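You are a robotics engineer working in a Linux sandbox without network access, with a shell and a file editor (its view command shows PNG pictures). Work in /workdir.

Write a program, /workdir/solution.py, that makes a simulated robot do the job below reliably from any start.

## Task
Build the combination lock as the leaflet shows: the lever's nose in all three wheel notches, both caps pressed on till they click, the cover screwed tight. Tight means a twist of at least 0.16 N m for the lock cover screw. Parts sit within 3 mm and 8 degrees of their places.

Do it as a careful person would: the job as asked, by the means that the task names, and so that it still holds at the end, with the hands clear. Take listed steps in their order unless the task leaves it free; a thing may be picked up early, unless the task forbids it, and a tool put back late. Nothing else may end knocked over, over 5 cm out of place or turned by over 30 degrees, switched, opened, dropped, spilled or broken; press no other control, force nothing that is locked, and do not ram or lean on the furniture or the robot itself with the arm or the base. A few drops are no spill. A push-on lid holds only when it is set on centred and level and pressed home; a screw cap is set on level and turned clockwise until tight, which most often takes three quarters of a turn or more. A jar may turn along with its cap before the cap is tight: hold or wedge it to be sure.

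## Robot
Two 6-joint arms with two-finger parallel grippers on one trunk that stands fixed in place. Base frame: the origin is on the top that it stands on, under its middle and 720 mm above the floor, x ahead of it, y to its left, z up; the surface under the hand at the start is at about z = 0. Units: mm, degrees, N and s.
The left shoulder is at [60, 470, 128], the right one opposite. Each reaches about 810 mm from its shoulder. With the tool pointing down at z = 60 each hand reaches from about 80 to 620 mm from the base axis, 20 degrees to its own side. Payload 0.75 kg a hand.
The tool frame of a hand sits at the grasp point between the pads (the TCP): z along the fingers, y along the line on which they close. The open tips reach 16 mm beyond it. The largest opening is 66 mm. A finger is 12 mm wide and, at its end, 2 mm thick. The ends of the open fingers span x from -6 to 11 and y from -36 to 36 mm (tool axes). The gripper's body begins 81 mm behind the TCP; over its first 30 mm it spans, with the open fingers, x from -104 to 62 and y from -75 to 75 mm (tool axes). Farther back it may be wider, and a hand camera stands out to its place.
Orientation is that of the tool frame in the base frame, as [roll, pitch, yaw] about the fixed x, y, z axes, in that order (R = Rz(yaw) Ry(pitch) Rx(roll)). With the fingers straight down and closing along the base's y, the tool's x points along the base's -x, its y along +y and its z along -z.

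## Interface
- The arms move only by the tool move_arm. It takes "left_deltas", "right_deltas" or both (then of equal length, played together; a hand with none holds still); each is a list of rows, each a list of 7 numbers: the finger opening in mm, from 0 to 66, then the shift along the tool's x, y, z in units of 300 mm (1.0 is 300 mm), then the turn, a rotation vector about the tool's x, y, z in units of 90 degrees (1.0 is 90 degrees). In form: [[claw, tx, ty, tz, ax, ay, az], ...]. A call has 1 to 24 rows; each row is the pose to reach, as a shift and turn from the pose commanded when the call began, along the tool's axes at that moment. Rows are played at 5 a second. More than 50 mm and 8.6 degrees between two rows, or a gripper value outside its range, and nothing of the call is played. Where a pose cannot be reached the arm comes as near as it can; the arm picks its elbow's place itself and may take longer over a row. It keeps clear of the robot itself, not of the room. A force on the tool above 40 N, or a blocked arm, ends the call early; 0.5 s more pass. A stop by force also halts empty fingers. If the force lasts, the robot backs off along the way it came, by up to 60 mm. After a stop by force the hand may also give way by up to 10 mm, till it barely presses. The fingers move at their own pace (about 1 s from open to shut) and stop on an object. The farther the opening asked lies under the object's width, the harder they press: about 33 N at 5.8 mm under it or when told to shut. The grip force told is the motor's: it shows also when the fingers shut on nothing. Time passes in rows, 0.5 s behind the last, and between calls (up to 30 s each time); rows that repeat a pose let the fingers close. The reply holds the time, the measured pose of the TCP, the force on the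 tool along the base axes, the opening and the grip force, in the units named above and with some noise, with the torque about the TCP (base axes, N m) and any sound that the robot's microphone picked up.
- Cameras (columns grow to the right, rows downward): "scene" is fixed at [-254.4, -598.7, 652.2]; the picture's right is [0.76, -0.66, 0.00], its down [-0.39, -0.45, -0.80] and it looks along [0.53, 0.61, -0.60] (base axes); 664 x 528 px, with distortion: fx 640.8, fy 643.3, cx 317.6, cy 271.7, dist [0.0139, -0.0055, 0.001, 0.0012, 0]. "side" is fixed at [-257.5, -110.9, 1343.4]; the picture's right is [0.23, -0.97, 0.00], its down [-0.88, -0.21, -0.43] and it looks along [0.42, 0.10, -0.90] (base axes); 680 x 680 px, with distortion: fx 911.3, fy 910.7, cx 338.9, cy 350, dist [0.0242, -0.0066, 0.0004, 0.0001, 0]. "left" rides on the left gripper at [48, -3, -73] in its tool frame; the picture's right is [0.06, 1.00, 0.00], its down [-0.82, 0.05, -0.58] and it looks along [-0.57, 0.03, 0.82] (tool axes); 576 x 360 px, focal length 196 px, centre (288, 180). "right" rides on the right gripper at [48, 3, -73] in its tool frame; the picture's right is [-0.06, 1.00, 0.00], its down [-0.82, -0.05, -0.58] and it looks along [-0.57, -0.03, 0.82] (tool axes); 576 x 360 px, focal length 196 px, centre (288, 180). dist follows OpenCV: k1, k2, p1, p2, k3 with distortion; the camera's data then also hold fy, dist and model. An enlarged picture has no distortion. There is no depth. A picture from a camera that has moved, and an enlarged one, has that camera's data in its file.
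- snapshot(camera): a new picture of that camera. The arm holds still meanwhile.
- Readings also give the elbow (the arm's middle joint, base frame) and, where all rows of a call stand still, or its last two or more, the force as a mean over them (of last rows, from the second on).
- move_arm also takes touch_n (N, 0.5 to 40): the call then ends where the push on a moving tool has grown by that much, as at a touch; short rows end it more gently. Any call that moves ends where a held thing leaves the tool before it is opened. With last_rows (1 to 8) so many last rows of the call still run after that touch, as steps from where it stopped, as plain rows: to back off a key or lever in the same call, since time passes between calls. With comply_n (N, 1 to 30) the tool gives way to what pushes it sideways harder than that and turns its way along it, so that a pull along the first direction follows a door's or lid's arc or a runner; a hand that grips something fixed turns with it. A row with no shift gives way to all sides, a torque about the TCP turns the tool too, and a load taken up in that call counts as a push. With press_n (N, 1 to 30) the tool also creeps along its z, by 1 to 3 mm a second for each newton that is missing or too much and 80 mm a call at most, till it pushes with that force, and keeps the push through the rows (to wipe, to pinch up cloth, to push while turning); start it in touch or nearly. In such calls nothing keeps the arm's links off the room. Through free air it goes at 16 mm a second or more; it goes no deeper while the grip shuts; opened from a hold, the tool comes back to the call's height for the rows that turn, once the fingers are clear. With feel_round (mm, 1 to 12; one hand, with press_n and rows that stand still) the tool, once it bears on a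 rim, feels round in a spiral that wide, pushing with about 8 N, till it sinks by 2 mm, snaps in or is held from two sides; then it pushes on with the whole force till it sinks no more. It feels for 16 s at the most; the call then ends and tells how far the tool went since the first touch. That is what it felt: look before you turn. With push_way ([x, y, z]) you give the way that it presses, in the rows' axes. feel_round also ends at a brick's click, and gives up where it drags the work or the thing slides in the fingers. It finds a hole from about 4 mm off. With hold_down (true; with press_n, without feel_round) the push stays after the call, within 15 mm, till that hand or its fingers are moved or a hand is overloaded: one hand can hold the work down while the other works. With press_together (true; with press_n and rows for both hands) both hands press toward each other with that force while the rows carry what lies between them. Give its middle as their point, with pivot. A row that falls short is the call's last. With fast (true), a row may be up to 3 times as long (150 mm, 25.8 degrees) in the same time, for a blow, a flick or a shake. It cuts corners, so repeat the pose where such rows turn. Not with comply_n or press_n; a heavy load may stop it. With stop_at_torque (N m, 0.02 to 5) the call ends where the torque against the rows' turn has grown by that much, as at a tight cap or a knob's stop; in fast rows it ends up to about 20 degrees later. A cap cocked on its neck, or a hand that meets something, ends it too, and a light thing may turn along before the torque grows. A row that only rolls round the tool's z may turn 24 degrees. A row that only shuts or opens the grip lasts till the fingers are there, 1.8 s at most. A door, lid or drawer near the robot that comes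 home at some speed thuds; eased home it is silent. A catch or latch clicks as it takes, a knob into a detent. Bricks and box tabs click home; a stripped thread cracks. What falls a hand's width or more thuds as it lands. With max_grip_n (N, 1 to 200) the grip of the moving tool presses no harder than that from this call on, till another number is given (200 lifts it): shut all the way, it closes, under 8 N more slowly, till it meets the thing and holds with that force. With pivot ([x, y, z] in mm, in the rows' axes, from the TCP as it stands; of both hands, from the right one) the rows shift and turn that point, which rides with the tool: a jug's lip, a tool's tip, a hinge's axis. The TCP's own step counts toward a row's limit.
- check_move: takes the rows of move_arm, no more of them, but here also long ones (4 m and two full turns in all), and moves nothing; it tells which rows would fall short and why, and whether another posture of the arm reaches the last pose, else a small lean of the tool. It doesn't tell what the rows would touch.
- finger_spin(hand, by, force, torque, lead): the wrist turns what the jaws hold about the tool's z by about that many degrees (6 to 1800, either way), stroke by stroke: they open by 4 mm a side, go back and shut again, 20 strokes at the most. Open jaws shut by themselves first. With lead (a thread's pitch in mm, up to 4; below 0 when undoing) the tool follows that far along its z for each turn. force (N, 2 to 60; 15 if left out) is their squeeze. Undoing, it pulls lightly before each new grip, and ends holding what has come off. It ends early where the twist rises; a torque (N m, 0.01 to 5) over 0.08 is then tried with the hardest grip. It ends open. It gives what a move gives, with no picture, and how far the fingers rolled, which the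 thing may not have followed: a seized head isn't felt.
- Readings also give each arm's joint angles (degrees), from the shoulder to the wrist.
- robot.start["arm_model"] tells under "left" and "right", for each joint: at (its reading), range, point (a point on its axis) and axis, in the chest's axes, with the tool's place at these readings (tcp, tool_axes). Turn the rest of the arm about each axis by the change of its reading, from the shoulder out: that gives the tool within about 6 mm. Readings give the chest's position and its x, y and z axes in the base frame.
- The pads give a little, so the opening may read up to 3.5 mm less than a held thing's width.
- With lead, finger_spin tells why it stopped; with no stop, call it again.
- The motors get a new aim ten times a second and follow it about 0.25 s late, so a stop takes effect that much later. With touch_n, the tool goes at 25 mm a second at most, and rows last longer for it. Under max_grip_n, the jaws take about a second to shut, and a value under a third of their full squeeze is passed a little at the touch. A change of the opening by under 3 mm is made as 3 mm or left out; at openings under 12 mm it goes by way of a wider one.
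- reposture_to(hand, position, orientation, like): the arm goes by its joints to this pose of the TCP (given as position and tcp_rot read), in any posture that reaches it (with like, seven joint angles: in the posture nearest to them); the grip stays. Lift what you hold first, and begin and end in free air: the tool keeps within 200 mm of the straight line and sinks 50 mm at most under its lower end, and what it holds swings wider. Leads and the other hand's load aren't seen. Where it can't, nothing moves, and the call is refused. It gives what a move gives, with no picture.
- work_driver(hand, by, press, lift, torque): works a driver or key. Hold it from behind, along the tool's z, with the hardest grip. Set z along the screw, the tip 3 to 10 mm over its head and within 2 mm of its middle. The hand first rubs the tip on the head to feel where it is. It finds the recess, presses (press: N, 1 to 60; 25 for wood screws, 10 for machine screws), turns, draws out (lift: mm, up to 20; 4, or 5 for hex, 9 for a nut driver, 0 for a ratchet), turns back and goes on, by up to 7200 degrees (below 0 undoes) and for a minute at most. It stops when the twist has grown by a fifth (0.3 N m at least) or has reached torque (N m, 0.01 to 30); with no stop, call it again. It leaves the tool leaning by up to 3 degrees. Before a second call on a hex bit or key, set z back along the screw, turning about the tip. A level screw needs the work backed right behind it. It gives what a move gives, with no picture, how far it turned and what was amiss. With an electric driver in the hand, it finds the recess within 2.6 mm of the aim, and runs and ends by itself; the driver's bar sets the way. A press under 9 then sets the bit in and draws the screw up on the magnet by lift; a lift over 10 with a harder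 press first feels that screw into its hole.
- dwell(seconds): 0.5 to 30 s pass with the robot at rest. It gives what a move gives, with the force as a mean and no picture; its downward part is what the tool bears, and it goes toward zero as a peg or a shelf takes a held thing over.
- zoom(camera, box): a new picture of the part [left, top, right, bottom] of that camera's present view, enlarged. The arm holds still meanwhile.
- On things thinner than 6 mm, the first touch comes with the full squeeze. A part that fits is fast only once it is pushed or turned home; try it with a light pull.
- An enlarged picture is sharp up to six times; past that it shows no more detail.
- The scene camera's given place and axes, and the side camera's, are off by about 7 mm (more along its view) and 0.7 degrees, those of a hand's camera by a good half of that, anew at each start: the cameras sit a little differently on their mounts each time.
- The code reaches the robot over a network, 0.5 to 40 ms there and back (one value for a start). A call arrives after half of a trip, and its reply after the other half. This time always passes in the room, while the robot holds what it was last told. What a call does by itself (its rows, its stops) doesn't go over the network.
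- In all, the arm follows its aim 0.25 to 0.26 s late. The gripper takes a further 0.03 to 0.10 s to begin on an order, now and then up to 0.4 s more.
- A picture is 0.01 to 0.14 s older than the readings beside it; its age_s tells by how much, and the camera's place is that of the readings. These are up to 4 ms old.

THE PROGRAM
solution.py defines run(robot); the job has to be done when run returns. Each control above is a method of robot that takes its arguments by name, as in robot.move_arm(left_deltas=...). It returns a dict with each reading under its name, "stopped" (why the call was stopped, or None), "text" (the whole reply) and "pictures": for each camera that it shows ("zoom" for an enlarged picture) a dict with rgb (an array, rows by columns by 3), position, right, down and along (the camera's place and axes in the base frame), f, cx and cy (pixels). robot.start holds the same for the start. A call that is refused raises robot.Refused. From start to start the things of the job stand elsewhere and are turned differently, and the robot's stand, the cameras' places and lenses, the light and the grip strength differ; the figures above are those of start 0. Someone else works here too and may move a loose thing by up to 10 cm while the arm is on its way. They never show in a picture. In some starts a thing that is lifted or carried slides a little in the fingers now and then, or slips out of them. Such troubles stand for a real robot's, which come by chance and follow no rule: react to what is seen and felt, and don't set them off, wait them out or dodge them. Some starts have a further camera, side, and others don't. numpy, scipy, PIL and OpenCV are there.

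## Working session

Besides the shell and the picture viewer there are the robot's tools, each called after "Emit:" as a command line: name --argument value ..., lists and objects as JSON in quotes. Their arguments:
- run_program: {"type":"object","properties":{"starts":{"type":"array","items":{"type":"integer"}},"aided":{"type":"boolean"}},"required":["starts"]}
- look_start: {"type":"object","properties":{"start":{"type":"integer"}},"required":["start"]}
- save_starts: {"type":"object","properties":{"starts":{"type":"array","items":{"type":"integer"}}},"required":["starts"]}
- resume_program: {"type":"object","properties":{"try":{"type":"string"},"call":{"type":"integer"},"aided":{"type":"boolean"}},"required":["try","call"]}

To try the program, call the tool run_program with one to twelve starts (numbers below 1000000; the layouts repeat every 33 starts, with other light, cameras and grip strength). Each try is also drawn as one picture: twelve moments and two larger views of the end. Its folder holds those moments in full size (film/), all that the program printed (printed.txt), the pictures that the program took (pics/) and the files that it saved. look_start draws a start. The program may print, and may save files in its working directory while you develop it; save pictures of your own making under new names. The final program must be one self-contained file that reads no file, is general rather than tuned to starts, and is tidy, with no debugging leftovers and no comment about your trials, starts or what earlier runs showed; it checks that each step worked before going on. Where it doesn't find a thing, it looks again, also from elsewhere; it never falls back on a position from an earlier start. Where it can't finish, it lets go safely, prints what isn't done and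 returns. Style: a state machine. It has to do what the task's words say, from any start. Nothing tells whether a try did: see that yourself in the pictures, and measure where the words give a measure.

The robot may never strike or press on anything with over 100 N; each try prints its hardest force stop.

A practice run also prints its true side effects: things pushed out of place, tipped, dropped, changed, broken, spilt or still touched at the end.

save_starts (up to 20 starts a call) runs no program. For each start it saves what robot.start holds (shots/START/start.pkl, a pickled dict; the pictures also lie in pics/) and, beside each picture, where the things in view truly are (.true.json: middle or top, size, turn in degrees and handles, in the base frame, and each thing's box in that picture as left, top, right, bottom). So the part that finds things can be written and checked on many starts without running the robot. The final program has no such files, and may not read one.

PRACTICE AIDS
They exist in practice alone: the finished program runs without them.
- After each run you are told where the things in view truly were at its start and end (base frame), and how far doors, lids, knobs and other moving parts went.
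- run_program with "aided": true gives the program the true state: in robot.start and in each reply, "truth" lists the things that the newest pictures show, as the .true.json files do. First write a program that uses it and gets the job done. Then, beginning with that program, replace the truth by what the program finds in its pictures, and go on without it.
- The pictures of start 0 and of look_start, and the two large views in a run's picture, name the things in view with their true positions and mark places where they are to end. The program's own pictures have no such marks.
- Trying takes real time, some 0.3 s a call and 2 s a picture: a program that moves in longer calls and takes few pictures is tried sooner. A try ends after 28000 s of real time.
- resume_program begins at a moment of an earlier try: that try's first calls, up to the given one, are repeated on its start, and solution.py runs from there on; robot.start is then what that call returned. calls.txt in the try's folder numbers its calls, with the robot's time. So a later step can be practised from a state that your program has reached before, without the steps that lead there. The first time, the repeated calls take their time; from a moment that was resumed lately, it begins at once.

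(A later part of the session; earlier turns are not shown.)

Emit:
run_program --starts '[3,16,19,9,4,5,6,7,10,11]'

```text
start 3: the program ran to its end; ended at 1467 s after 730 calls; force stops 0; side effects: none; picture: runs/029_start3/film.png
truly, at the start (base frame, mm): brass lock wheel middle [372.0, 366.0, 21.0], turned -48.0 degrees; wheel spacer middle [450.0, 388.0, 20.0], turned -83.0 degrees; steel lock wheel middle [299.0, 266.0, 21.0], turned -143.0 degrees; wheel spacer middle [457.0, 331.0, 20.0], turned -83.0 degrees; copper lock wheel middle [287.0, 355.0, 21.0], turned -13.0 degrees; wheel spacer middle [464.0, 273.0, 20.0], turned -83.0 degrees; drive disc middle [383.0, 276.0, 21.0], turned -83.0 degrees; lock bolt middle [500.0, -217.0, 18.0], turned 144.0 degrees; lock lever middle [268.0, -260.0, 22.0], turned -71.0 degrees; relock spring middle [389.0, -146.0, 6.0], turned 90.0 degrees; relock plunger middle [502.0, -74.0, 11.0], turned 180.0 degrees; lock cover middle [437.0, 114.0, 39.0], turned 152.0 degrees; post cap middle [103.0, -64.0, 6.0], turned 91.0 degrees; lever cap middle [133.0, -176.0, 6.0], turned 14.0 degrees; lock cover screw middle [386.0, -29.0, 4.0], turned 41.0 degrees; lock cover screw middle [104.0, -9.0, 4.0], turned 131.0 degrees
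truly, at the end (base frame, mm): brass lock wheel middle [278.0, 72.0, 37.0], turned -90.0 degrees; wheel spacer middle [278.0, 72.0, 59.0], turned -131.0 degrees; steel lock wheel middle [278.0, 72.0, 45.0], turned -91.0 degrees; wheel spacer middle [278.0, 72.0, 41.0], turned -175.0 degrees; copper lock wheel middle [278.0, 72.0, 54.0], turned -90.0 degrees; wheel spacer middle [278.0, 72.0, 50.0], turned -82.0 degrees; drive disc middle [278.0, 72.0, 64.0], turned -127.0 degrees; lock bolt middle [278.0, 4.0, 47.0], turned -88.0 degrees; lock lever middle [277.0, 34.0, 46.0], turned -90.0 degrees; relock spring middle [309.0, 36.0, 37.0], turned -14.0 degrees; relock plunger middle [308.0, 36.0, 56.0], turned -46.0 degrees; lock cover middle [279.0, 49.0, 62.0], turned -90.0 degrees; post cap middle [278.0, 72.0, 74.0], turned 32.0 degrees; lever cap middle [277.0, 25.0, 64.0], turned -91.0 degrees; lock cover screw middle [386.0, -29.0, 4.0], turned 41.0 degrees; lock cover screw middle [104.0, -9.0, 4.0], turned 131.0 degrees
Not done: fit the screw 1, fit the screw 2, tighten screw 1, tighten screw 2. The last trouble: no grip leads the screw 1 to its place.

start 16: the program ran to its end; ended at 1695 s after 826 calls; force stops 1, the hardest at 57 N; side effects: none; picture: runs/029_start16/film.png
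truly, at the start (base frame, mm): brass lock wheel middle [280.0, 567.0, 21.0], turned -30.0 degrees; wheel spacer middle [347.0, 613.0, 20.0], turned -65.0 degrees; steel lock wheel middle [242.0, 450.0, 21.0], turned -125.0 degrees; wheel spacer middle [372.0, 561.0, 20.0], turned -65.0 degrees; copper lock wheel middle [203.0, 531.0, 21.0], turned 5.0 degrees; wheel spacer middle [397.0, 509.0, 20.0], turned -65.0 degrees; drive disc middle [319.0, 486.0, 21.0], turned -65.0 degrees; lock bolt middle [255.0, -39.0, 28.0], turned 168.0 degrees; lock lever middle [40.0, 181.0, 12.0], turned 72.0 degrees; relock spring middle [157.0, -111.0, 8.0], turned 37.0 degrees; relock plunger middle [155.0, 295.0, 11.0], turned 21.0 degrees; lock cover middle [419.0, 300.0, 39.0], turned -79.0 degrees; post cap middle [164.0, -67.0, 6.0], turned 78.0 degrees; lever cap middle [383.0, 18.0, 8.0], turned 90.0 degrees; lock cover screw middle [91.0, 121.0, 4.0], turned 72.0 degrees; lock cover screw middle [308.0, -111.0, 4.0], turned -115.0 degrees
truly, at the end (base frame, mm): brass lock wheel middle [278.0, 272.0, 37.0], turned -91.0 degrees; wheel spacer middle [278.0, 272.0, 59.0], turned -143.0 degrees; steel lock wheel middle [278.0, 272.0, 45.0], turned -90.0 degrees; wheel spacer middle [278.0, 272.0, 50.0], turned -143.0 degrees; copper lock wheel middle [278.0, 272.0, 54.0], turned -90.0 degrees; wheel spacer middle [278.0, 272.0, 41.0], turned -143.0 degrees; drive disc middle [278.0, 272.0, 64.0], turned -125.0 degrees; lock bolt middle [278.0, 205.0, 47.0], turned -90.0 degrees; lock lever middle [278.0, 235.0, 46.0], turned -90.0 degrees; relock spring middle [308.0, 236.0, 37.0], turned -42.0 degrees; relock plunger middle [308.0, 236.0, 56.0], turned 65.0 degrees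; lock cover middle [277.0, 249.0, 62.0], turned -90.0 degrees; post cap middle [278.0, 272.0, 74.0], turned -12.0 degrees; lever cap middle [278.0, 226.0, 64.0], turned -60.0 degrees; lock cover screw middle [247.0, 196.0, 81.0], turned -56.0 degrees; lock cover screw middle [310.0, 306.0, 81.0], turned -114.0 degrees
The lock is built.

start 19: the program ran to its end; ended at 1355 s after 681 calls; force stops 0; side effects: none; picture: runs/029_start19/film.png
truly, at the start (base frame, mm): brass lock wheel middle [288.0, 348.0, 21.0], turned -46.0 degrees; wheel spacer middle [365.0, 374.0, 20.0], turned -81.0 degrees; steel lock wheel middle [220.0, 245.0, 21.0], turned -141.0 degrees; wheel spacer middle [375.0, 317.0, 20.0], turned -81.0 degrees; copper lock wheel middle [205.0, 334.0, 21.0], turned -11.0 degrees; wheel spacer middle [384.0, 259.0, 20.0], turned -81.0 degrees; drive disc middle [303.0, 259.0, 21.0], turned -81.0 degrees; lock bolt middle [56.0, -218.0, 18.0], turned 50.0 degrees; lock lever middle [421.0, -298.0, 12.0], turned -36.0 degrees; relock spring middle [484.0, -89.0, 8.0], turned -157.0 degrees; relock plunger middle [176.0, -162.0, 7.0], turned 92.0 degrees; lock cover middle [435.0, 85.0, 39.0], turned -66.0 degrees; post cap middle [285.0, -111.0, 16.0], turned -58.0 degrees; lever cap middle [89.0, -23.0, 6.0], turned -70.0 degrees; lock cover screw middle [325.0, -63.0, 8.0], turned 81.0 degrees; lock cover screw middle [493.0, -255.0, 4.0], turned 59.0 degrees
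truly, at the end (base frame, mm): brass lock wheel middle [278.0, 72.0, 37.0], turned -91.0 degrees; wheel spacer middle [278.0, 72.0, 59.0], turned -127.0 degrees; steel lock wheel middle [278.0, 72.0, 45.0], turned -90.0 degrees; wheel spacer middle [278.0, 72.0, 41.0], turned -124.0 degrees; copper lock wheel middle [278.0, 73.0, 54.0], turned -89.0 degrees; wheel spacer middle [278.0, 72.0, 50.0], turned -108.0 degrees; drive disc middle [278.0, 72.0, 64.0], turned -109.0 degrees; lock bolt middle [278.0, 4.0, 47.0], turned -90.0 degrees; lock lever middle [278.0, 34.0, 46.0], turned -91.0 degrees; relock spring middle [309.0, 36.0, 37.0], turned -6.0 degrees; relock plunger middle [309.0, 36.0, 56.0], turned 47.0 degrees; lock cover middle [277.0, 49.0, 62.0], turned -90.0 degrees; post cap middle [278.0, 72.0, 74.0], turned 94.0 degrees; lever cap middle [278.0, 26.0, 64.0], turned -174.0 degrees; lock cover screw middle [247.0, -4.0, 81.0], turned -48.0 degrees; lock cover screw middle [310.0, 106.0, 81.0], turned -162.0 degrees
The lock is built.

start 9: the program ran to its end; ended at 1253 s after 663 calls; force stops 0; side effects: none; picture: runs/029_start9/film.png
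truly, at the start (base frame, mm): brass lock wheel middle [381.0, 347.0, 21.0], turned -62.0 degrees; wheel spacer middle [462.0, 349.0, 20.0], turned -97.0 degrees; steel lock wheel middle [285.0, 268.0, 21.0], turned -157.0 degrees; wheel spacer middle [454.0, 291.0, 20.0], turned -97.0 degrees; copper lock wheel middle [296.0, 358.0, 21.0], turned -27.0 degrees; wheel spacer middle [447.0, 234.0, 20.0], turned -97.0 degrees; drive disc middle [369.0, 257.0, 21.0], turned -97.0 degrees; lock bolt middle [223.0, -161.0, 28.0], turned 106.0 degrees; lock lever middle [203.0, -279.0, 9.0], turned 124.0 degrees; relock spring middle [328.0, -238.0, 18.0], turned 31.0 degrees; relock plunger middle [179.0, 9.0, 11.0], turned 142.0 degrees; lock cover middle [441.0, 79.0, 39.0], turned -131.0 degrees; post cap middle [136.0, -142.0, 6.0], turned 140.0 degrees; lever cap middle [369.0, -31.0, 6.0], turned -57.0 degrees; lock cover screw middle [491.0, -121.0, 4.0], turned -122.0 degrees; lock cover screw middle [219.0, -340.0, 4.0], turned -7.0 degrees
truly, at the end (base frame, mm): brass lock wheel middle [278.0, 73.0, 37.0], turned -90.0 degrees; wheel spacer middle [278.0, 72.0, 59.0], turned -144.0 degrees; steel lock wheel middle [278.0, 73.0, 45.0], turned -90.0 degrees; wheel spacer middle [278.0, 73.0, 41.0], turned -113.0 degrees; copper lock wheel middle [278.0, 72.0, 54.0], turned -90.0 degrees; wheel spacer middle [278.0, 72.0, 50.0], turned -99.0 degrees; drive disc middle [278.0, 72.0, 64.0], turned -143.0 degrees; lock bolt middle [278.0, 4.0, 47.0], turned -91.0 degrees; lock lever middle [279.0, 34.0, 46.0], turned -91.0 degrees; relock spring middle [310.0, 37.0, 37.0], turned -14.0 degrees; relock plunger middle [309.0, 36.0, 56.0], turned -158.0 degrees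; lock cover middle [278.0, 51.0, 62.0], turned -90.0 degrees; post cap middle [278.0, 72.0, 74.0], turned -8.0 degrees; lever cap middle [279.0, 26.0, 64.0], turned -42.0 degrees; lock cover screw middle [247.0, -4.0, 81.0], turned -84.0 degrees; lock cover screw middle [310.0, 106.0, 81.0], turned 144.0 degrees
The lock is built.

start 4: the program ran to its end; ended at 1511 s after 768 calls; force stops 0; side effects: none; picture: runs/029_start4/film.png
truly, at the start (base frame, mm): brass lock wheel middle [416.0, 324.0, 21.0], turned -56.0 degrees; wheel spacer middle [497.0, 335.0, 20.0], turned -91.0 degrees; steel lock wheel middle [330.0, 235.0, 21.0], turned -151.0 degrees; wheel spacer middle [495.0, 277.0, 20.0], turned -91.0 degrees; copper lock wheel middle [331.0, 325.0, 21.0], turned -21.0 degrees; wheel spacer middle [494.0, 219.0, 20.0], turned -91.0 degrees; drive disc middle [414.0, 234.0, 21.0], turned -91.0 degrees; lock bolt middle [245.0, -197.0, 28.0], turned -77.0 degrees; lock lever middle [166.0, -287.0, 12.0], turned -9.0 degrees; relock spring middle [415.0, -321.0, 8.0], turned 31.0 degrees; relock plunger middle [253.0, -70.0, 21.0], turned -170.0 degrees; lock cover middle [454.0, 56.0, 39.0], turned -100.0 degrees; post cap middle [483.0, -68.0, 6.0], turned -71.0 degrees; lever cap middle [215.0, -283.0, 6.0], turned 60.0 degrees; lock cover screw middle [187.0, 63.0, 4.0], turned 33.0 degrees; lock cover screw middle [199.0, -231.0, 14.0], turned 174.0 degrees
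truly, at the end (base frame, mm): brass lock wheel middle [278.0, 72.0, 37.0], turned -90.0 degrees; wheel spacer middle [278.0, 72.0, 59.0], turned -148.0 degrees; steel lock wheel middle [278.0, 72.0, 45.0], turned -91.0 degrees; wheel spacer middle [278.0, 72.0, 41.0], turned -48.0 degrees; copper lock wheel middle [278.0, 73.0, 54.0], turned -90.0 degrees; wheel spacer middle [278.0, 72.0, 50.0], turned -34.0 degrees; drive disc middle [278.0, 72.0, 64.0], turned -108.0 degrees; lock bolt middle [278.0, 4.0, 47.0], turned -90.0 degrees; lock lever middle [278.0, 34.0, 46.0], turned -89.0 degrees; relock spring middle [309.0, 36.0, 37.0], turned -74.0 degrees; relock plunger middle [309.0, 37.0, 56.0], turned -43.0 degrees; lock cover middle [279.0, 49.0, 62.0], turned -90.0 degrees; lever cap middle [278.0, 26.0, 64.0], turned -32.0 degrees; lock cover screw middle [310.0, 106.0, 81.0], turned -122.0 degrees; lock cover screw middle [247.0, -4.0, 81.0], turned 115.0 degrees; lamp hood middle [425.0, -445.0, 50.0], turned -90.0 degrees
The lock is built.

start 5: the program ran to its end; ended at 1626 s after 845 calls; force stops 0; side effects: none; picture: runs/029_start5/film.png
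truly, at the start (base frame, mm): brass lock wheel middle [267.0, 325.0, 21.0], turned -41.0 degrees; wheel spacer middle [342.0, 357.0, 20.0], turned -76.0 degrees; steel lock wheel middle [207.0, 217.0, 21.0], turned -136.0 degrees; wheel spacer middle [356.0, 301.0, 20.0], turned -76.0 degrees; copper lock wheel middle [185.0, 304.0, 21.0], turned -6.0 degrees; wheel spacer middle [370.0, 244.0, 20.0], turned -76.0 degrees; drive disc middle [289.0, 237.0, 21.0], turned -76.0 degrees; lock bolt middle [75.0, -175.0, 18.0], turned -82.0 degrees; lock lever middle [413.0, -36.0, 12.0], turned 1.0 degrees; relock spring middle [478.0, -38.0, 8.0], turned 5.0 degrees; relock plunger middle [76.0, -110.0, 11.0], turned 154.0 degrees; lock cover middle [422.0, 80.0, 39.0], turned -90.0 degrees; post cap middle [276.0, -144.0, 16.0], turned -12.0 degrees; lever cap middle [164.0, -54.0, 6.0], turned 73.0 degrees; lock cover screw middle [191.0, -143.0, 4.0], turned 136.0 degrees; lock cover screw middle [301.0, -313.0, 4.0], turned -125.0 degrees
truly, at the end (base frame, mm): brass lock wheel middle [278.0, 72.0, 37.0], turned -91.0 degrees; wheel spacer middle [278.0, 72.0, 50.0], turned -105.0 degrees; steel lock wheel middle [278.0, 72.0, 45.0], turned -90.0 degrees; wheel spacer middle [278.0, 72.0, 59.0], turned -91.0 degrees; copper lock wheel middle [278.0, 72.0, 54.0], turned -90.0 degrees; wheel spacer middle [278.0, 72.0, 41.0], turned -122.0 degrees; drive disc middle [278.0, 72.0, 64.0], turned -92.0 degrees; lock bolt middle [278.0, 5.0, 47.0], turned -91.0 degrees; lock lever middle [278.0, 35.0, 46.0], turned -90.0 degrees; relock spring middle [309.0, 37.0, 37.0], turned 78.0 degrees; relock plunger middle [309.0, 37.0, 56.0], turned -42.0 degrees;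 lock cover middle [278.0, 51.0, 62.0], turned -90.0 degrees; post cap middle [278.0, 72.0, 74.0], turned -149.0 degrees; lever cap middle [279.0, 26.0, 64.0], turned -33.0 degrees; lock cover screw middle [247.0, -4.0, 81.0], turned -146.0 degrees; lock cover screw middle [310.0, 109.0, 86.0], turned -48.0 degrees
Not done: fit the screw 2, tighten screw 1, tighten screw 2. The last trouble: the screw 2 is not to be seen.

start 6: the program ran to its end; ended at 1510 s after 785 calls; force stops 0; side effects: none; picture: runs/029_start6/film.png
truly, at the start (base frame, mm): brass lock wheel middle [357.0, 372.0, 21.0], turned -69.0 degrees; wheel spacer middle [438.0, 364.0, 20.0], turned -104.0 degrees; steel lock wheel middle [253.0, 306.0, 21.0], turned -164.0 degrees; wheel spacer middle [423.0, 308.0, 20.0], turned -104.0 degrees; copper lock wheel middle [275.0, 393.0, 21.0], turned -34.0 degrees; wheel spacer middle [409.0, 252.0, 20.0], turned -104.0 degrees; drive disc middle [335.0, 284.0, 21.0], turned -104.0 degrees; lock bolt middle [116.0, 86.0, 18.0], turned 49.0 degrees; lock lever middle [122.0, -135.0, 12.0], turned 53.0 degrees; relock spring middle [235.0, -220.0, 18.0], turned 102.0 degrees; relock plunger middle [337.0, -288.0, 11.0], turned 145.0 degrees; lock cover middle [441.0, 125.0, 39.0], turned -86.0 degrees; post cap middle [521.0, -297.0, 6.0], turned 49.0 degrees; lever cap middle [121.0, 16.0, 6.0], turned -44.0 degrees; lock cover screw middle [288.0, -111.0, 14.0], turned 57.0 degrees; lock cover screw middle [496.0, 11.0, 4.0], turned -64.0 degrees
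truly, at the end (base frame, mm): brass lock wheel middle [278.0, 73.0, 37.0], turned -87.0 degrees; wheel spacer middle [278.0, 72.0, 59.0], turned -152.0 degrees; steel lock wheel middle [278.0, 72.0, 45.0], turned -93.0 degrees; wheel spacer middle [278.0, 72.0, 41.0], turned -148.0 degrees; copper lock wheel middle [278.0, 72.0, 54.0], turned -92.0 degrees; wheel spacer middle [278.0, 72.0, 50.0], turned -113.0 degrees; drive disc middle [278.0, 72.0, 64.0], turned -153.0 degrees; lock bolt middle [278.0, 5.0, 47.0], turned -90.0 degrees; lock lever middle [278.0, 35.0, 46.0], turned -90.0 degrees; relock spring middle [308.0, 36.0, 37.0], turned 5.0 degrees; lock cover middle [278.0, 49.0, 62.0], turned -89.0 degrees; post cap middle [278.0, 72.0, 74.0], turned -131.0 degrees; lever cap middle [278.0, 27.0, 64.0], turned -59.0 degrees; lock cover screw middle [247.0, -4.0, 81.0], turned 100.0 degrees; lock cover screw middle [310.0, 106.0, 81.0], turned -170.0 degrees; lamp hood middle [425.0, -445.0, 50.0], turned -90.0 degrees
The lock is built.

start 7: the program ran to its end; ended at 1268 s after 634 calls; force stops 0; side effects: none; picture: runs/029_start7/film.png
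truly, at the start (base frame, mm): brass lock wheel middle [301.0, 446.0, 21.0], turned -48.0 degrees; wheel spacer middle [379.0, 469.0, 20.0], turned -83.0 degrees; steel lock wheel middle [229.0, 346.0, 21.0], turned -143.0 degrees; wheel spacer middle [386.0, 412.0, 20.0], turned -83.0 degrees; copper lock wheel middle [217.0, 435.0, 21.0], turned -13.0 degrees; wheel spacer middle [394.0, 354.0, 20.0], turned -83.0 degrees; drive disc middle [313.0, 357.0, 21.0], turned -83.0 degrees; lock bolt middle [89.0, -35.0, 18.0], turned -87.0 degrees; lock lever middle [82.0, 82.0, 12.0], turned -29.0 degrees; relock spring middle [120.0, 195.0, 8.0], turned 145.0 degrees; relock plunger middle [154.0, 33.0, 11.0], turned 83.0 degrees; lock cover middle [432.0, 196.0, 39.0], turned 105.0 degrees; post cap middle [341.0, -50.0, 16.0], turned 62.0 degrees; lever cap middle [219.0, -215.0, 6.0], turned -70.0 degrees; lock cover screw middle [141.0, -236.0, 4.0], turned -62.0 degrees; lock cover screw middle [92.0, 139.0, 4.0], turned 47.0 degrees
truly, at the end (base frame, mm): brass lock wheel middle [278.0, 172.0, 37.0], turned -91.0 degrees; wheel spacer middle [278.0, 172.0, 50.0], turned -142.0 degrees; steel lock wheel middle [278.0, 172.0, 45.0], turned -90.0 degrees; wheel spacer middle [278.0, 172.0, 41.0], turned -151.0 degrees; copper lock wheel middle [278.0, 173.0, 54.0], turned -90.0 degrees; wheel spacer middle [278.0, 172.0, 59.0], turned -112.0 degrees; drive disc middle [278.0, 172.0, 64.0], turned -97.0 degrees; lock bolt middle [278.0, 104.0, 47.0], turned -88.0 degrees; lock lever middle [277.0, 134.0, 46.0], turned -90.0 degrees; relock spring middle [309.0, 136.0, 37.0], turned -157.0 degrees; relock plunger middle [309.0, 136.0, 56.0], turned 144.0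 degrees; lock cover middle [277.0, 149.0, 62.0], turned -90.0 degrees; post cap middle [278.0, 172.0, 74.0], turned -148.0 degrees; lever cap middle [277.0, 125.0, 64.0], turned 93.0 degrees; lock cover screw middle [310.0, 206.0, 81.0], turned 158.0 degrees; lock cover screw middle [247.0, 96.0, 81.0], turned 159.0 degrees
The lock is built.

start 10: the program ran to its end; ended at 1466 s after 750 calls; force stops 0; side effects: none; picture: runs/029_start10/film.png
truly, at the start (base frame, mm): brass lock wheel middle [370.0, 323.0, 21.0], turned -67.0 degrees; wheel spacer middle [451.0, 319.0, 20.0], turned -102.0 degrees; steel lock wheel middle [268.0, 253.0, 21.0], turned -162.0 degrees; wheel spacer middle [439.0, 262.0, 20.0], turned -102.0 degrees; copper lock wheel middle [287.0, 341.0, 21.0], turned -32.0 degrees; wheel spacer middle [426.0, 206.0, 20.0], turned -102.0 degrees; drive disc middle [351.0, 235.0, 21.0], turned -102.0 degrees; lock bolt middle [133.0, 134.0, 18.0], turned 73.0 degrees; lock lever middle [102.0, -244.0, 12.0], turned 12.0 degrees; relock spring middle [185.0, 136.0, 8.0], turned -82.0 degrees; relock plunger middle [287.0, -291.0, 11.0], turned 36.0 degrees; lock cover middle [451.0, 63.0, 39.0], turned 179.0 degrees; post cap middle [111.0, -128.0, 6.0], turned 155.0 degrees; lever cap middle [485.0, -54.0, 6.0], turned 81.0 degrees; lock cover screw middle [234.0, -355.0, 4.0], turned -125.0 degrees; lock cover screw middle [237.0, -241.0, 14.0], turned -117.0 degrees
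truly, at the end (base frame, mm): brass lock wheel middle [278.0, 72.0, 37.0], turned -90.0 degrees; wheel spacer middle [278.0, 72.0, 59.0], turned -105.0 degrees; steel lock wheel middle [278.0, 72.0, 45.0], turned -90.0 degrees; wheel spacer middle [278.0, 72.0, 50.0], turned -118.0 degrees; copper lock wheel middle [278.0, 72.0, 54.0], turned -90.0 degrees; wheel spacer middle [278.0, 72.0, 41.0], turned -150.0 degrees; drive disc middle [278.0, 72.0, 64.0], turned -133.0 degrees; lock bolt middle [278.0, 4.0, 47.0], turned -91.0 degrees; lock lever middle [279.0, 34.0, 46.0], turned -91.0 degrees; relock plunger middle [309.0, 36.0, 56.0], turned -72.0 degrees; lock cover middle [277.0, 49.0, 62.0], turned -90.0 degrees; post cap middle [278.0, 72.0, 74.0], turned -88.0 degrees; lever cap middle [278.0, 26.0, 64.0], turned -132.0 degrees; lock cover screw middle [310.0, 106.0, 81.0], turned -133.0 degrees; lock cover screw middle [247.0, -4.0, 81.0], turned -69.0 degrees; lamp hood middle [425.0, -445.0, 50.0], turned -90.0 degrees
The lock is built.

start 11: the program ran to its end; ended at 1270 s after 655 calls; force stops 0; side effects: none; picture: runs/029_start11/film.png
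truly, at the start (base frame, mm): brass lock wheel middle [216.0, 330.0, 21.0], turned -46.0 degrees; wheel spacer middle [293.0, 355.0, 20.0], turned -81.0 degrees; steel lock wheel middle [145.0, 229.0, 21.0], turned -141.0 degrees; wheel spacer middle [302.0, 298.0, 20.0], turned -81.0 degrees; copper lock wheel middle [132.0, 318.0, 21.0], turned -11.0 degrees; wheel spacer middle [310.0, 240.0, 20.0], turned -81.0 degrees; drive disc middle [229.0, 241.0, 21.0], turned -81.0 degrees; lock bolt middle [303.0, -124.0, 28.0], turned 83.0 degrees; lock lever middle [158.0, -156.0, 12.0], turned 146.0 degrees; relock spring middle [342.0, -198.0, 18.0], turned 9.0 degrees; relock plunger middle [364.0, -245.0, 21.0], turned 7.0 degrees; lock cover middle [416.0, 130.0, 39.0], turned -93.0 degrees; post cap middle [227.0, -259.0, 16.0], turned -142.0 degrees; lever cap middle [432.0, -20.0, 6.0], turned 54.0 degrees; lock cover screw middle [167.0, 139.0, 4.0], turned -83.0 degrees; lock cover screw middle [503.0, -226.0, 4.0], turned 73.0 degrees
truly, at the end (base frame, mm): brass lock wheel middle [278.0, 72.0, 37.0], turned -91.0 degrees; wheel spacer middle [278.0, 72.0, 41.0], turned -123.0 degrees; steel lock wheel middle [278.0, 72.0, 45.0], turned -91.0 degrees; wheel spacer middle [278.0, 72.0, 59.0], turned -108.0 degrees; copper lock wheel middle [278.0, 73.0, 54.0], turned -89.0 degrees; wheel spacer middle [278.0, 72.0, 50.0], turned -113.0 degrees; drive disc middle [278.0, 72.0, 64.0], turned -92.0 degrees; lock bolt middle [278.0, 5.0, 47.0], turned -89.0 degrees; lock lever middle [277.0, 35.0, 46.0], turned -91.0 degrees; relock spring middle [309.0, 36.0, 37.0], turned -65.0 degrees; relock plunger middle [309.0, 36.0, 56.0], turned -174.0 degrees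; lock cover middle [277.0, 49.0, 62.0], turned -90.0 degrees; post cap middle [278.0, 72.0, 74.0], turned 98.0 degrees; lever cap middle [277.0, 26.0, 64.0], turned -51.0 degrees; lock cover screw middle [310.0, 106.0, 81.0], turned 158.0 degrees; lock cover screw middle [247.0, -4.0, 81.0], turned -144.0 degrees
The lock is built.
```

```bash
cd /workdir && ls runs | tail -15 && wc -l src/* && tail -60 runs/029_start3/notes.txt | cut -c1-220
```

```text
028_start20
028_start22
028_start3
028_start8
028_start9
029_start10
029_start11
029_start16
029_start19
029_start3
029_start4
029_start5
029_start6
029_start7
029_start9
    26 src/00_head.py
    67 src/10_geometry.py
   200 src/20_arm.py
   178 src/30_camera.py
   240 src/40_shape.py
   184 src/50_parts.py
   242 src/60_space.py
   399 src/70_bench.py
   228 src/75_handling.py
   449 src/80_job.py
  2213 total
[412]   push 54.0 0 [ 0.36 -0.14 -0.33] [5.4, -7.0, -1.6] 27.7
[412] == insert cover call 412 t 755.2 real 1395 cpu 158
[413]   push 45.7 0 [-0.07  0.14  1.  ] [3.0, -4.5, -0.8] 27.7
[414]   push 37.7 0 [ 0.29 -0.54  3.19] [0.9, -1.2, -0.6] 27.7
[415]   push 37.7 4 [-0.25  0.23 -3.42] [2.2, -4.2, -0.8] 27.7
[416]   push 29.7 0 [ 0.04 -0.26  3.29] [1.0, 0.1, -1.7] 27.7
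[417]   push 29.7 4 [ 0.13 -0.11  1.1 ] [0.9, -2.3, 0.0] 27.7
[418]   push 21.7 0 [ 0.1  -0.47  6.99] [0.5, -1.0, -1.1] 27.7
[419]   push 21.7 4 [0.16 0.17 0.9 ] [1.1, -1.8, -0.8] 27.7
[420]   push 13.7 0 [ 0.43 -0.2   6.71] [0.5, -0.4, -0.3] 27.7
[421]   push 13.7 4 [-0.12 -0.6   2.17] [-0.8, -0.5, -0.2] 27.7
[422]   push 5.7 0 [-0.23  0.08  6.51] [0.5, -0.9, -0.1] 27.7
[423]   push 5.7 4 [ 0.22 -0.14  1.82] [-0.3, -0.1, 0.7] 27.7
[424]   push 0.0 0 [ 0.22 -0.03  7.28] [-1.5, 0.8, 0.1] 27.7
[425]   push 0.0 4 [ 0.38 -0.14  2.69] [1.4, -2.5, 3.7] 27.7
[427] == inspect cover call 427 t 773.4 real 1417 cpu 158
[428]   fit 160 COVER [ 0.74 -0.19  2.43  0.27 -0.12 -0.17] score 0.69 n 199
[428]   fit 161 COVER [ 0.74 -0.19 -1.49  0.27 -0.12 -0.17] score 0.70 n 198
[428]   fit 162 COVER [ 0.74 -0.22 -5.37  0.21 -0.1  -0.18] score 0.69 n 198
[428] SEATED cover [ 0.01  0.82  2.43  0.12  0.27 -0.17] [0.69, 0.7, 0.69]
[428] TURN [ 0.12  0.27 -0.17] height 2.4 False
[428] == choose cover call 428 t 773.4 real 1419 cpu 159
[428] RSS 352
[428] == plan screw 1 call 428 t 773.4 real 1419 cpu 159
[428] == look_closer screw 1 call 428 t 773.4 real 1454 cpu 186
[436] CLOSER screw 1 [101.  -8.] 3 0.6 [101.32 -12.1    4.27  62.43  56.55 -79.92]
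[436]     hue screw 1 [ 0.1 -0.1] 0.6
[436] == plan screw 1 call 436 t 821.2 real 1489 cpu 187
[436] TROUBLE plan Trouble('no grip leads the screw 1 to its place')
[436] == clear screw 1 call 436 t 821.2 real 1512 cpu 210
[441] == survey screw 1 call 441 t 852.0 real 1534 cpu 210
[441] RSS 415
[532] CAL 0.3098615756730707 [array([ 1.28,  0.53, -0.03, -5.21,  1.13,  7.3 ]), array([ 1.26, -0.44, -0.01, -3.61,  0.05,  1.87])] [array([ 0.01, -4.46,  0.25,  0.42, -0.6 , -0.  ]), array([ 0.03,  4.51, -2.69, -0.39,  
[532] FOUND screw 1 [(101, -14, 0.28, 0.4), (384, -35, 0.27, 0.39), (442, 389, 0.15, 0.01), (-1, -118, 0.14, 0.0), (211, -107, 0.12, 0.15), (243, -97, 0.12, 0.0), (540, -503, 0.12, 0.22), (532, -491, 0.11, 0.0), (450, 33
[532] FOUND screw 2 [(384, -35, 0.27, 0.39), (442, 389, 0.15, 0.01), (-1, -118, 0.14, 0.0), (211, -107, 0.12, 0.15), (243, -97, 0.12, 0.0), (540, -503, 0.12, 0.22), (532, -491, 0.11, 0.0), (450, 333, 0.11, 0.02), (217, -
[532] == choose screw 1 call 532 t 1017.1 real 1712 cpu 247
[532] RSS 415
[532] == plan screw 1 call 532 t 1017.1 real 1712 cpu 247
[532] TROUBLE plan Trouble('no grip leads the screw 1 to its place')
[532] == clear screw 1 call 532 t 1017.1 real 1749 cpu 278
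[536] == survey screw 1 call 536 t 1050.5 real 1771 cpu 278
[536] RSS 453
[629] CAL 0.2753535937031043 [array([ 1.24,  0.61, -0.25, -5.17,  1.25,  7.26]), array([ 1.19, -0.34, -0.14, -3.64,  0.13,  1.93])] [array([-0.01, -4.44, -0.42,  0.43, -0.62,  0.  ]), array([ 0.02,  4.47, -1.98, -0.42,  
[629] == choose screw 1 call 629 t 1225.0 real 1969 cpu 305
[629] RSS 453
[629] == plan screw 1 call 629 t 1225.0 real 1969 cpu 305
[629] TROUBLE plan Trouble('no grip leads the screw 1 to its place')
[629] == clear screw 1 call 629 t 1225.0 real 1998 cpu 334
[633] == survey screw 1 call 633 t 1258.4 real 2020 cpu 334
[633] RSS 460
[726] CAL 0.2778620769819643 [array([ 1.34,  0.56,  0.03, -5.23,  1.08,  7.29]), array([ 1.29, -0.2 , -0.06, -3.6 ,  0.01,  1.83])] [array([ 0.01, -4.3 ,  0.22,  0.34, -0.62, -0.  ]), array([ 0.01,  4.33, -1.47, -0.26,  
[726] FOUND screw 1 [(286, -80, 0.18, 0.0), (101, -15, 0.16, 0.42), (280, 358, 0.14, 0.03), (241, -90, 0.13, 0.01), (366, 368, 0.12, 0.01), (450, 331, 0.12, 0.01), (278, -256, 0.11, 0.02), (442, 389, 0.11, 0.01), (-2, -1
[726] == choose screw 1 call 726 t 1433.6 real 2226 cpu 380
[726] RSS 460
[726] == plan screw 1 call 726 t 1433.6 real 2226 cpu 380
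[726] TROUBLE plan Trouble('no grip leads the screw 1 to its place')
[726] == clear screw 1 call 726 t 1433.6 real 2259 cpu 413
[730] == survey screw 1 call 730 t 1467.0 real 2279 cpu 413
[730] RSS 504
[730] WATCHDOG
```

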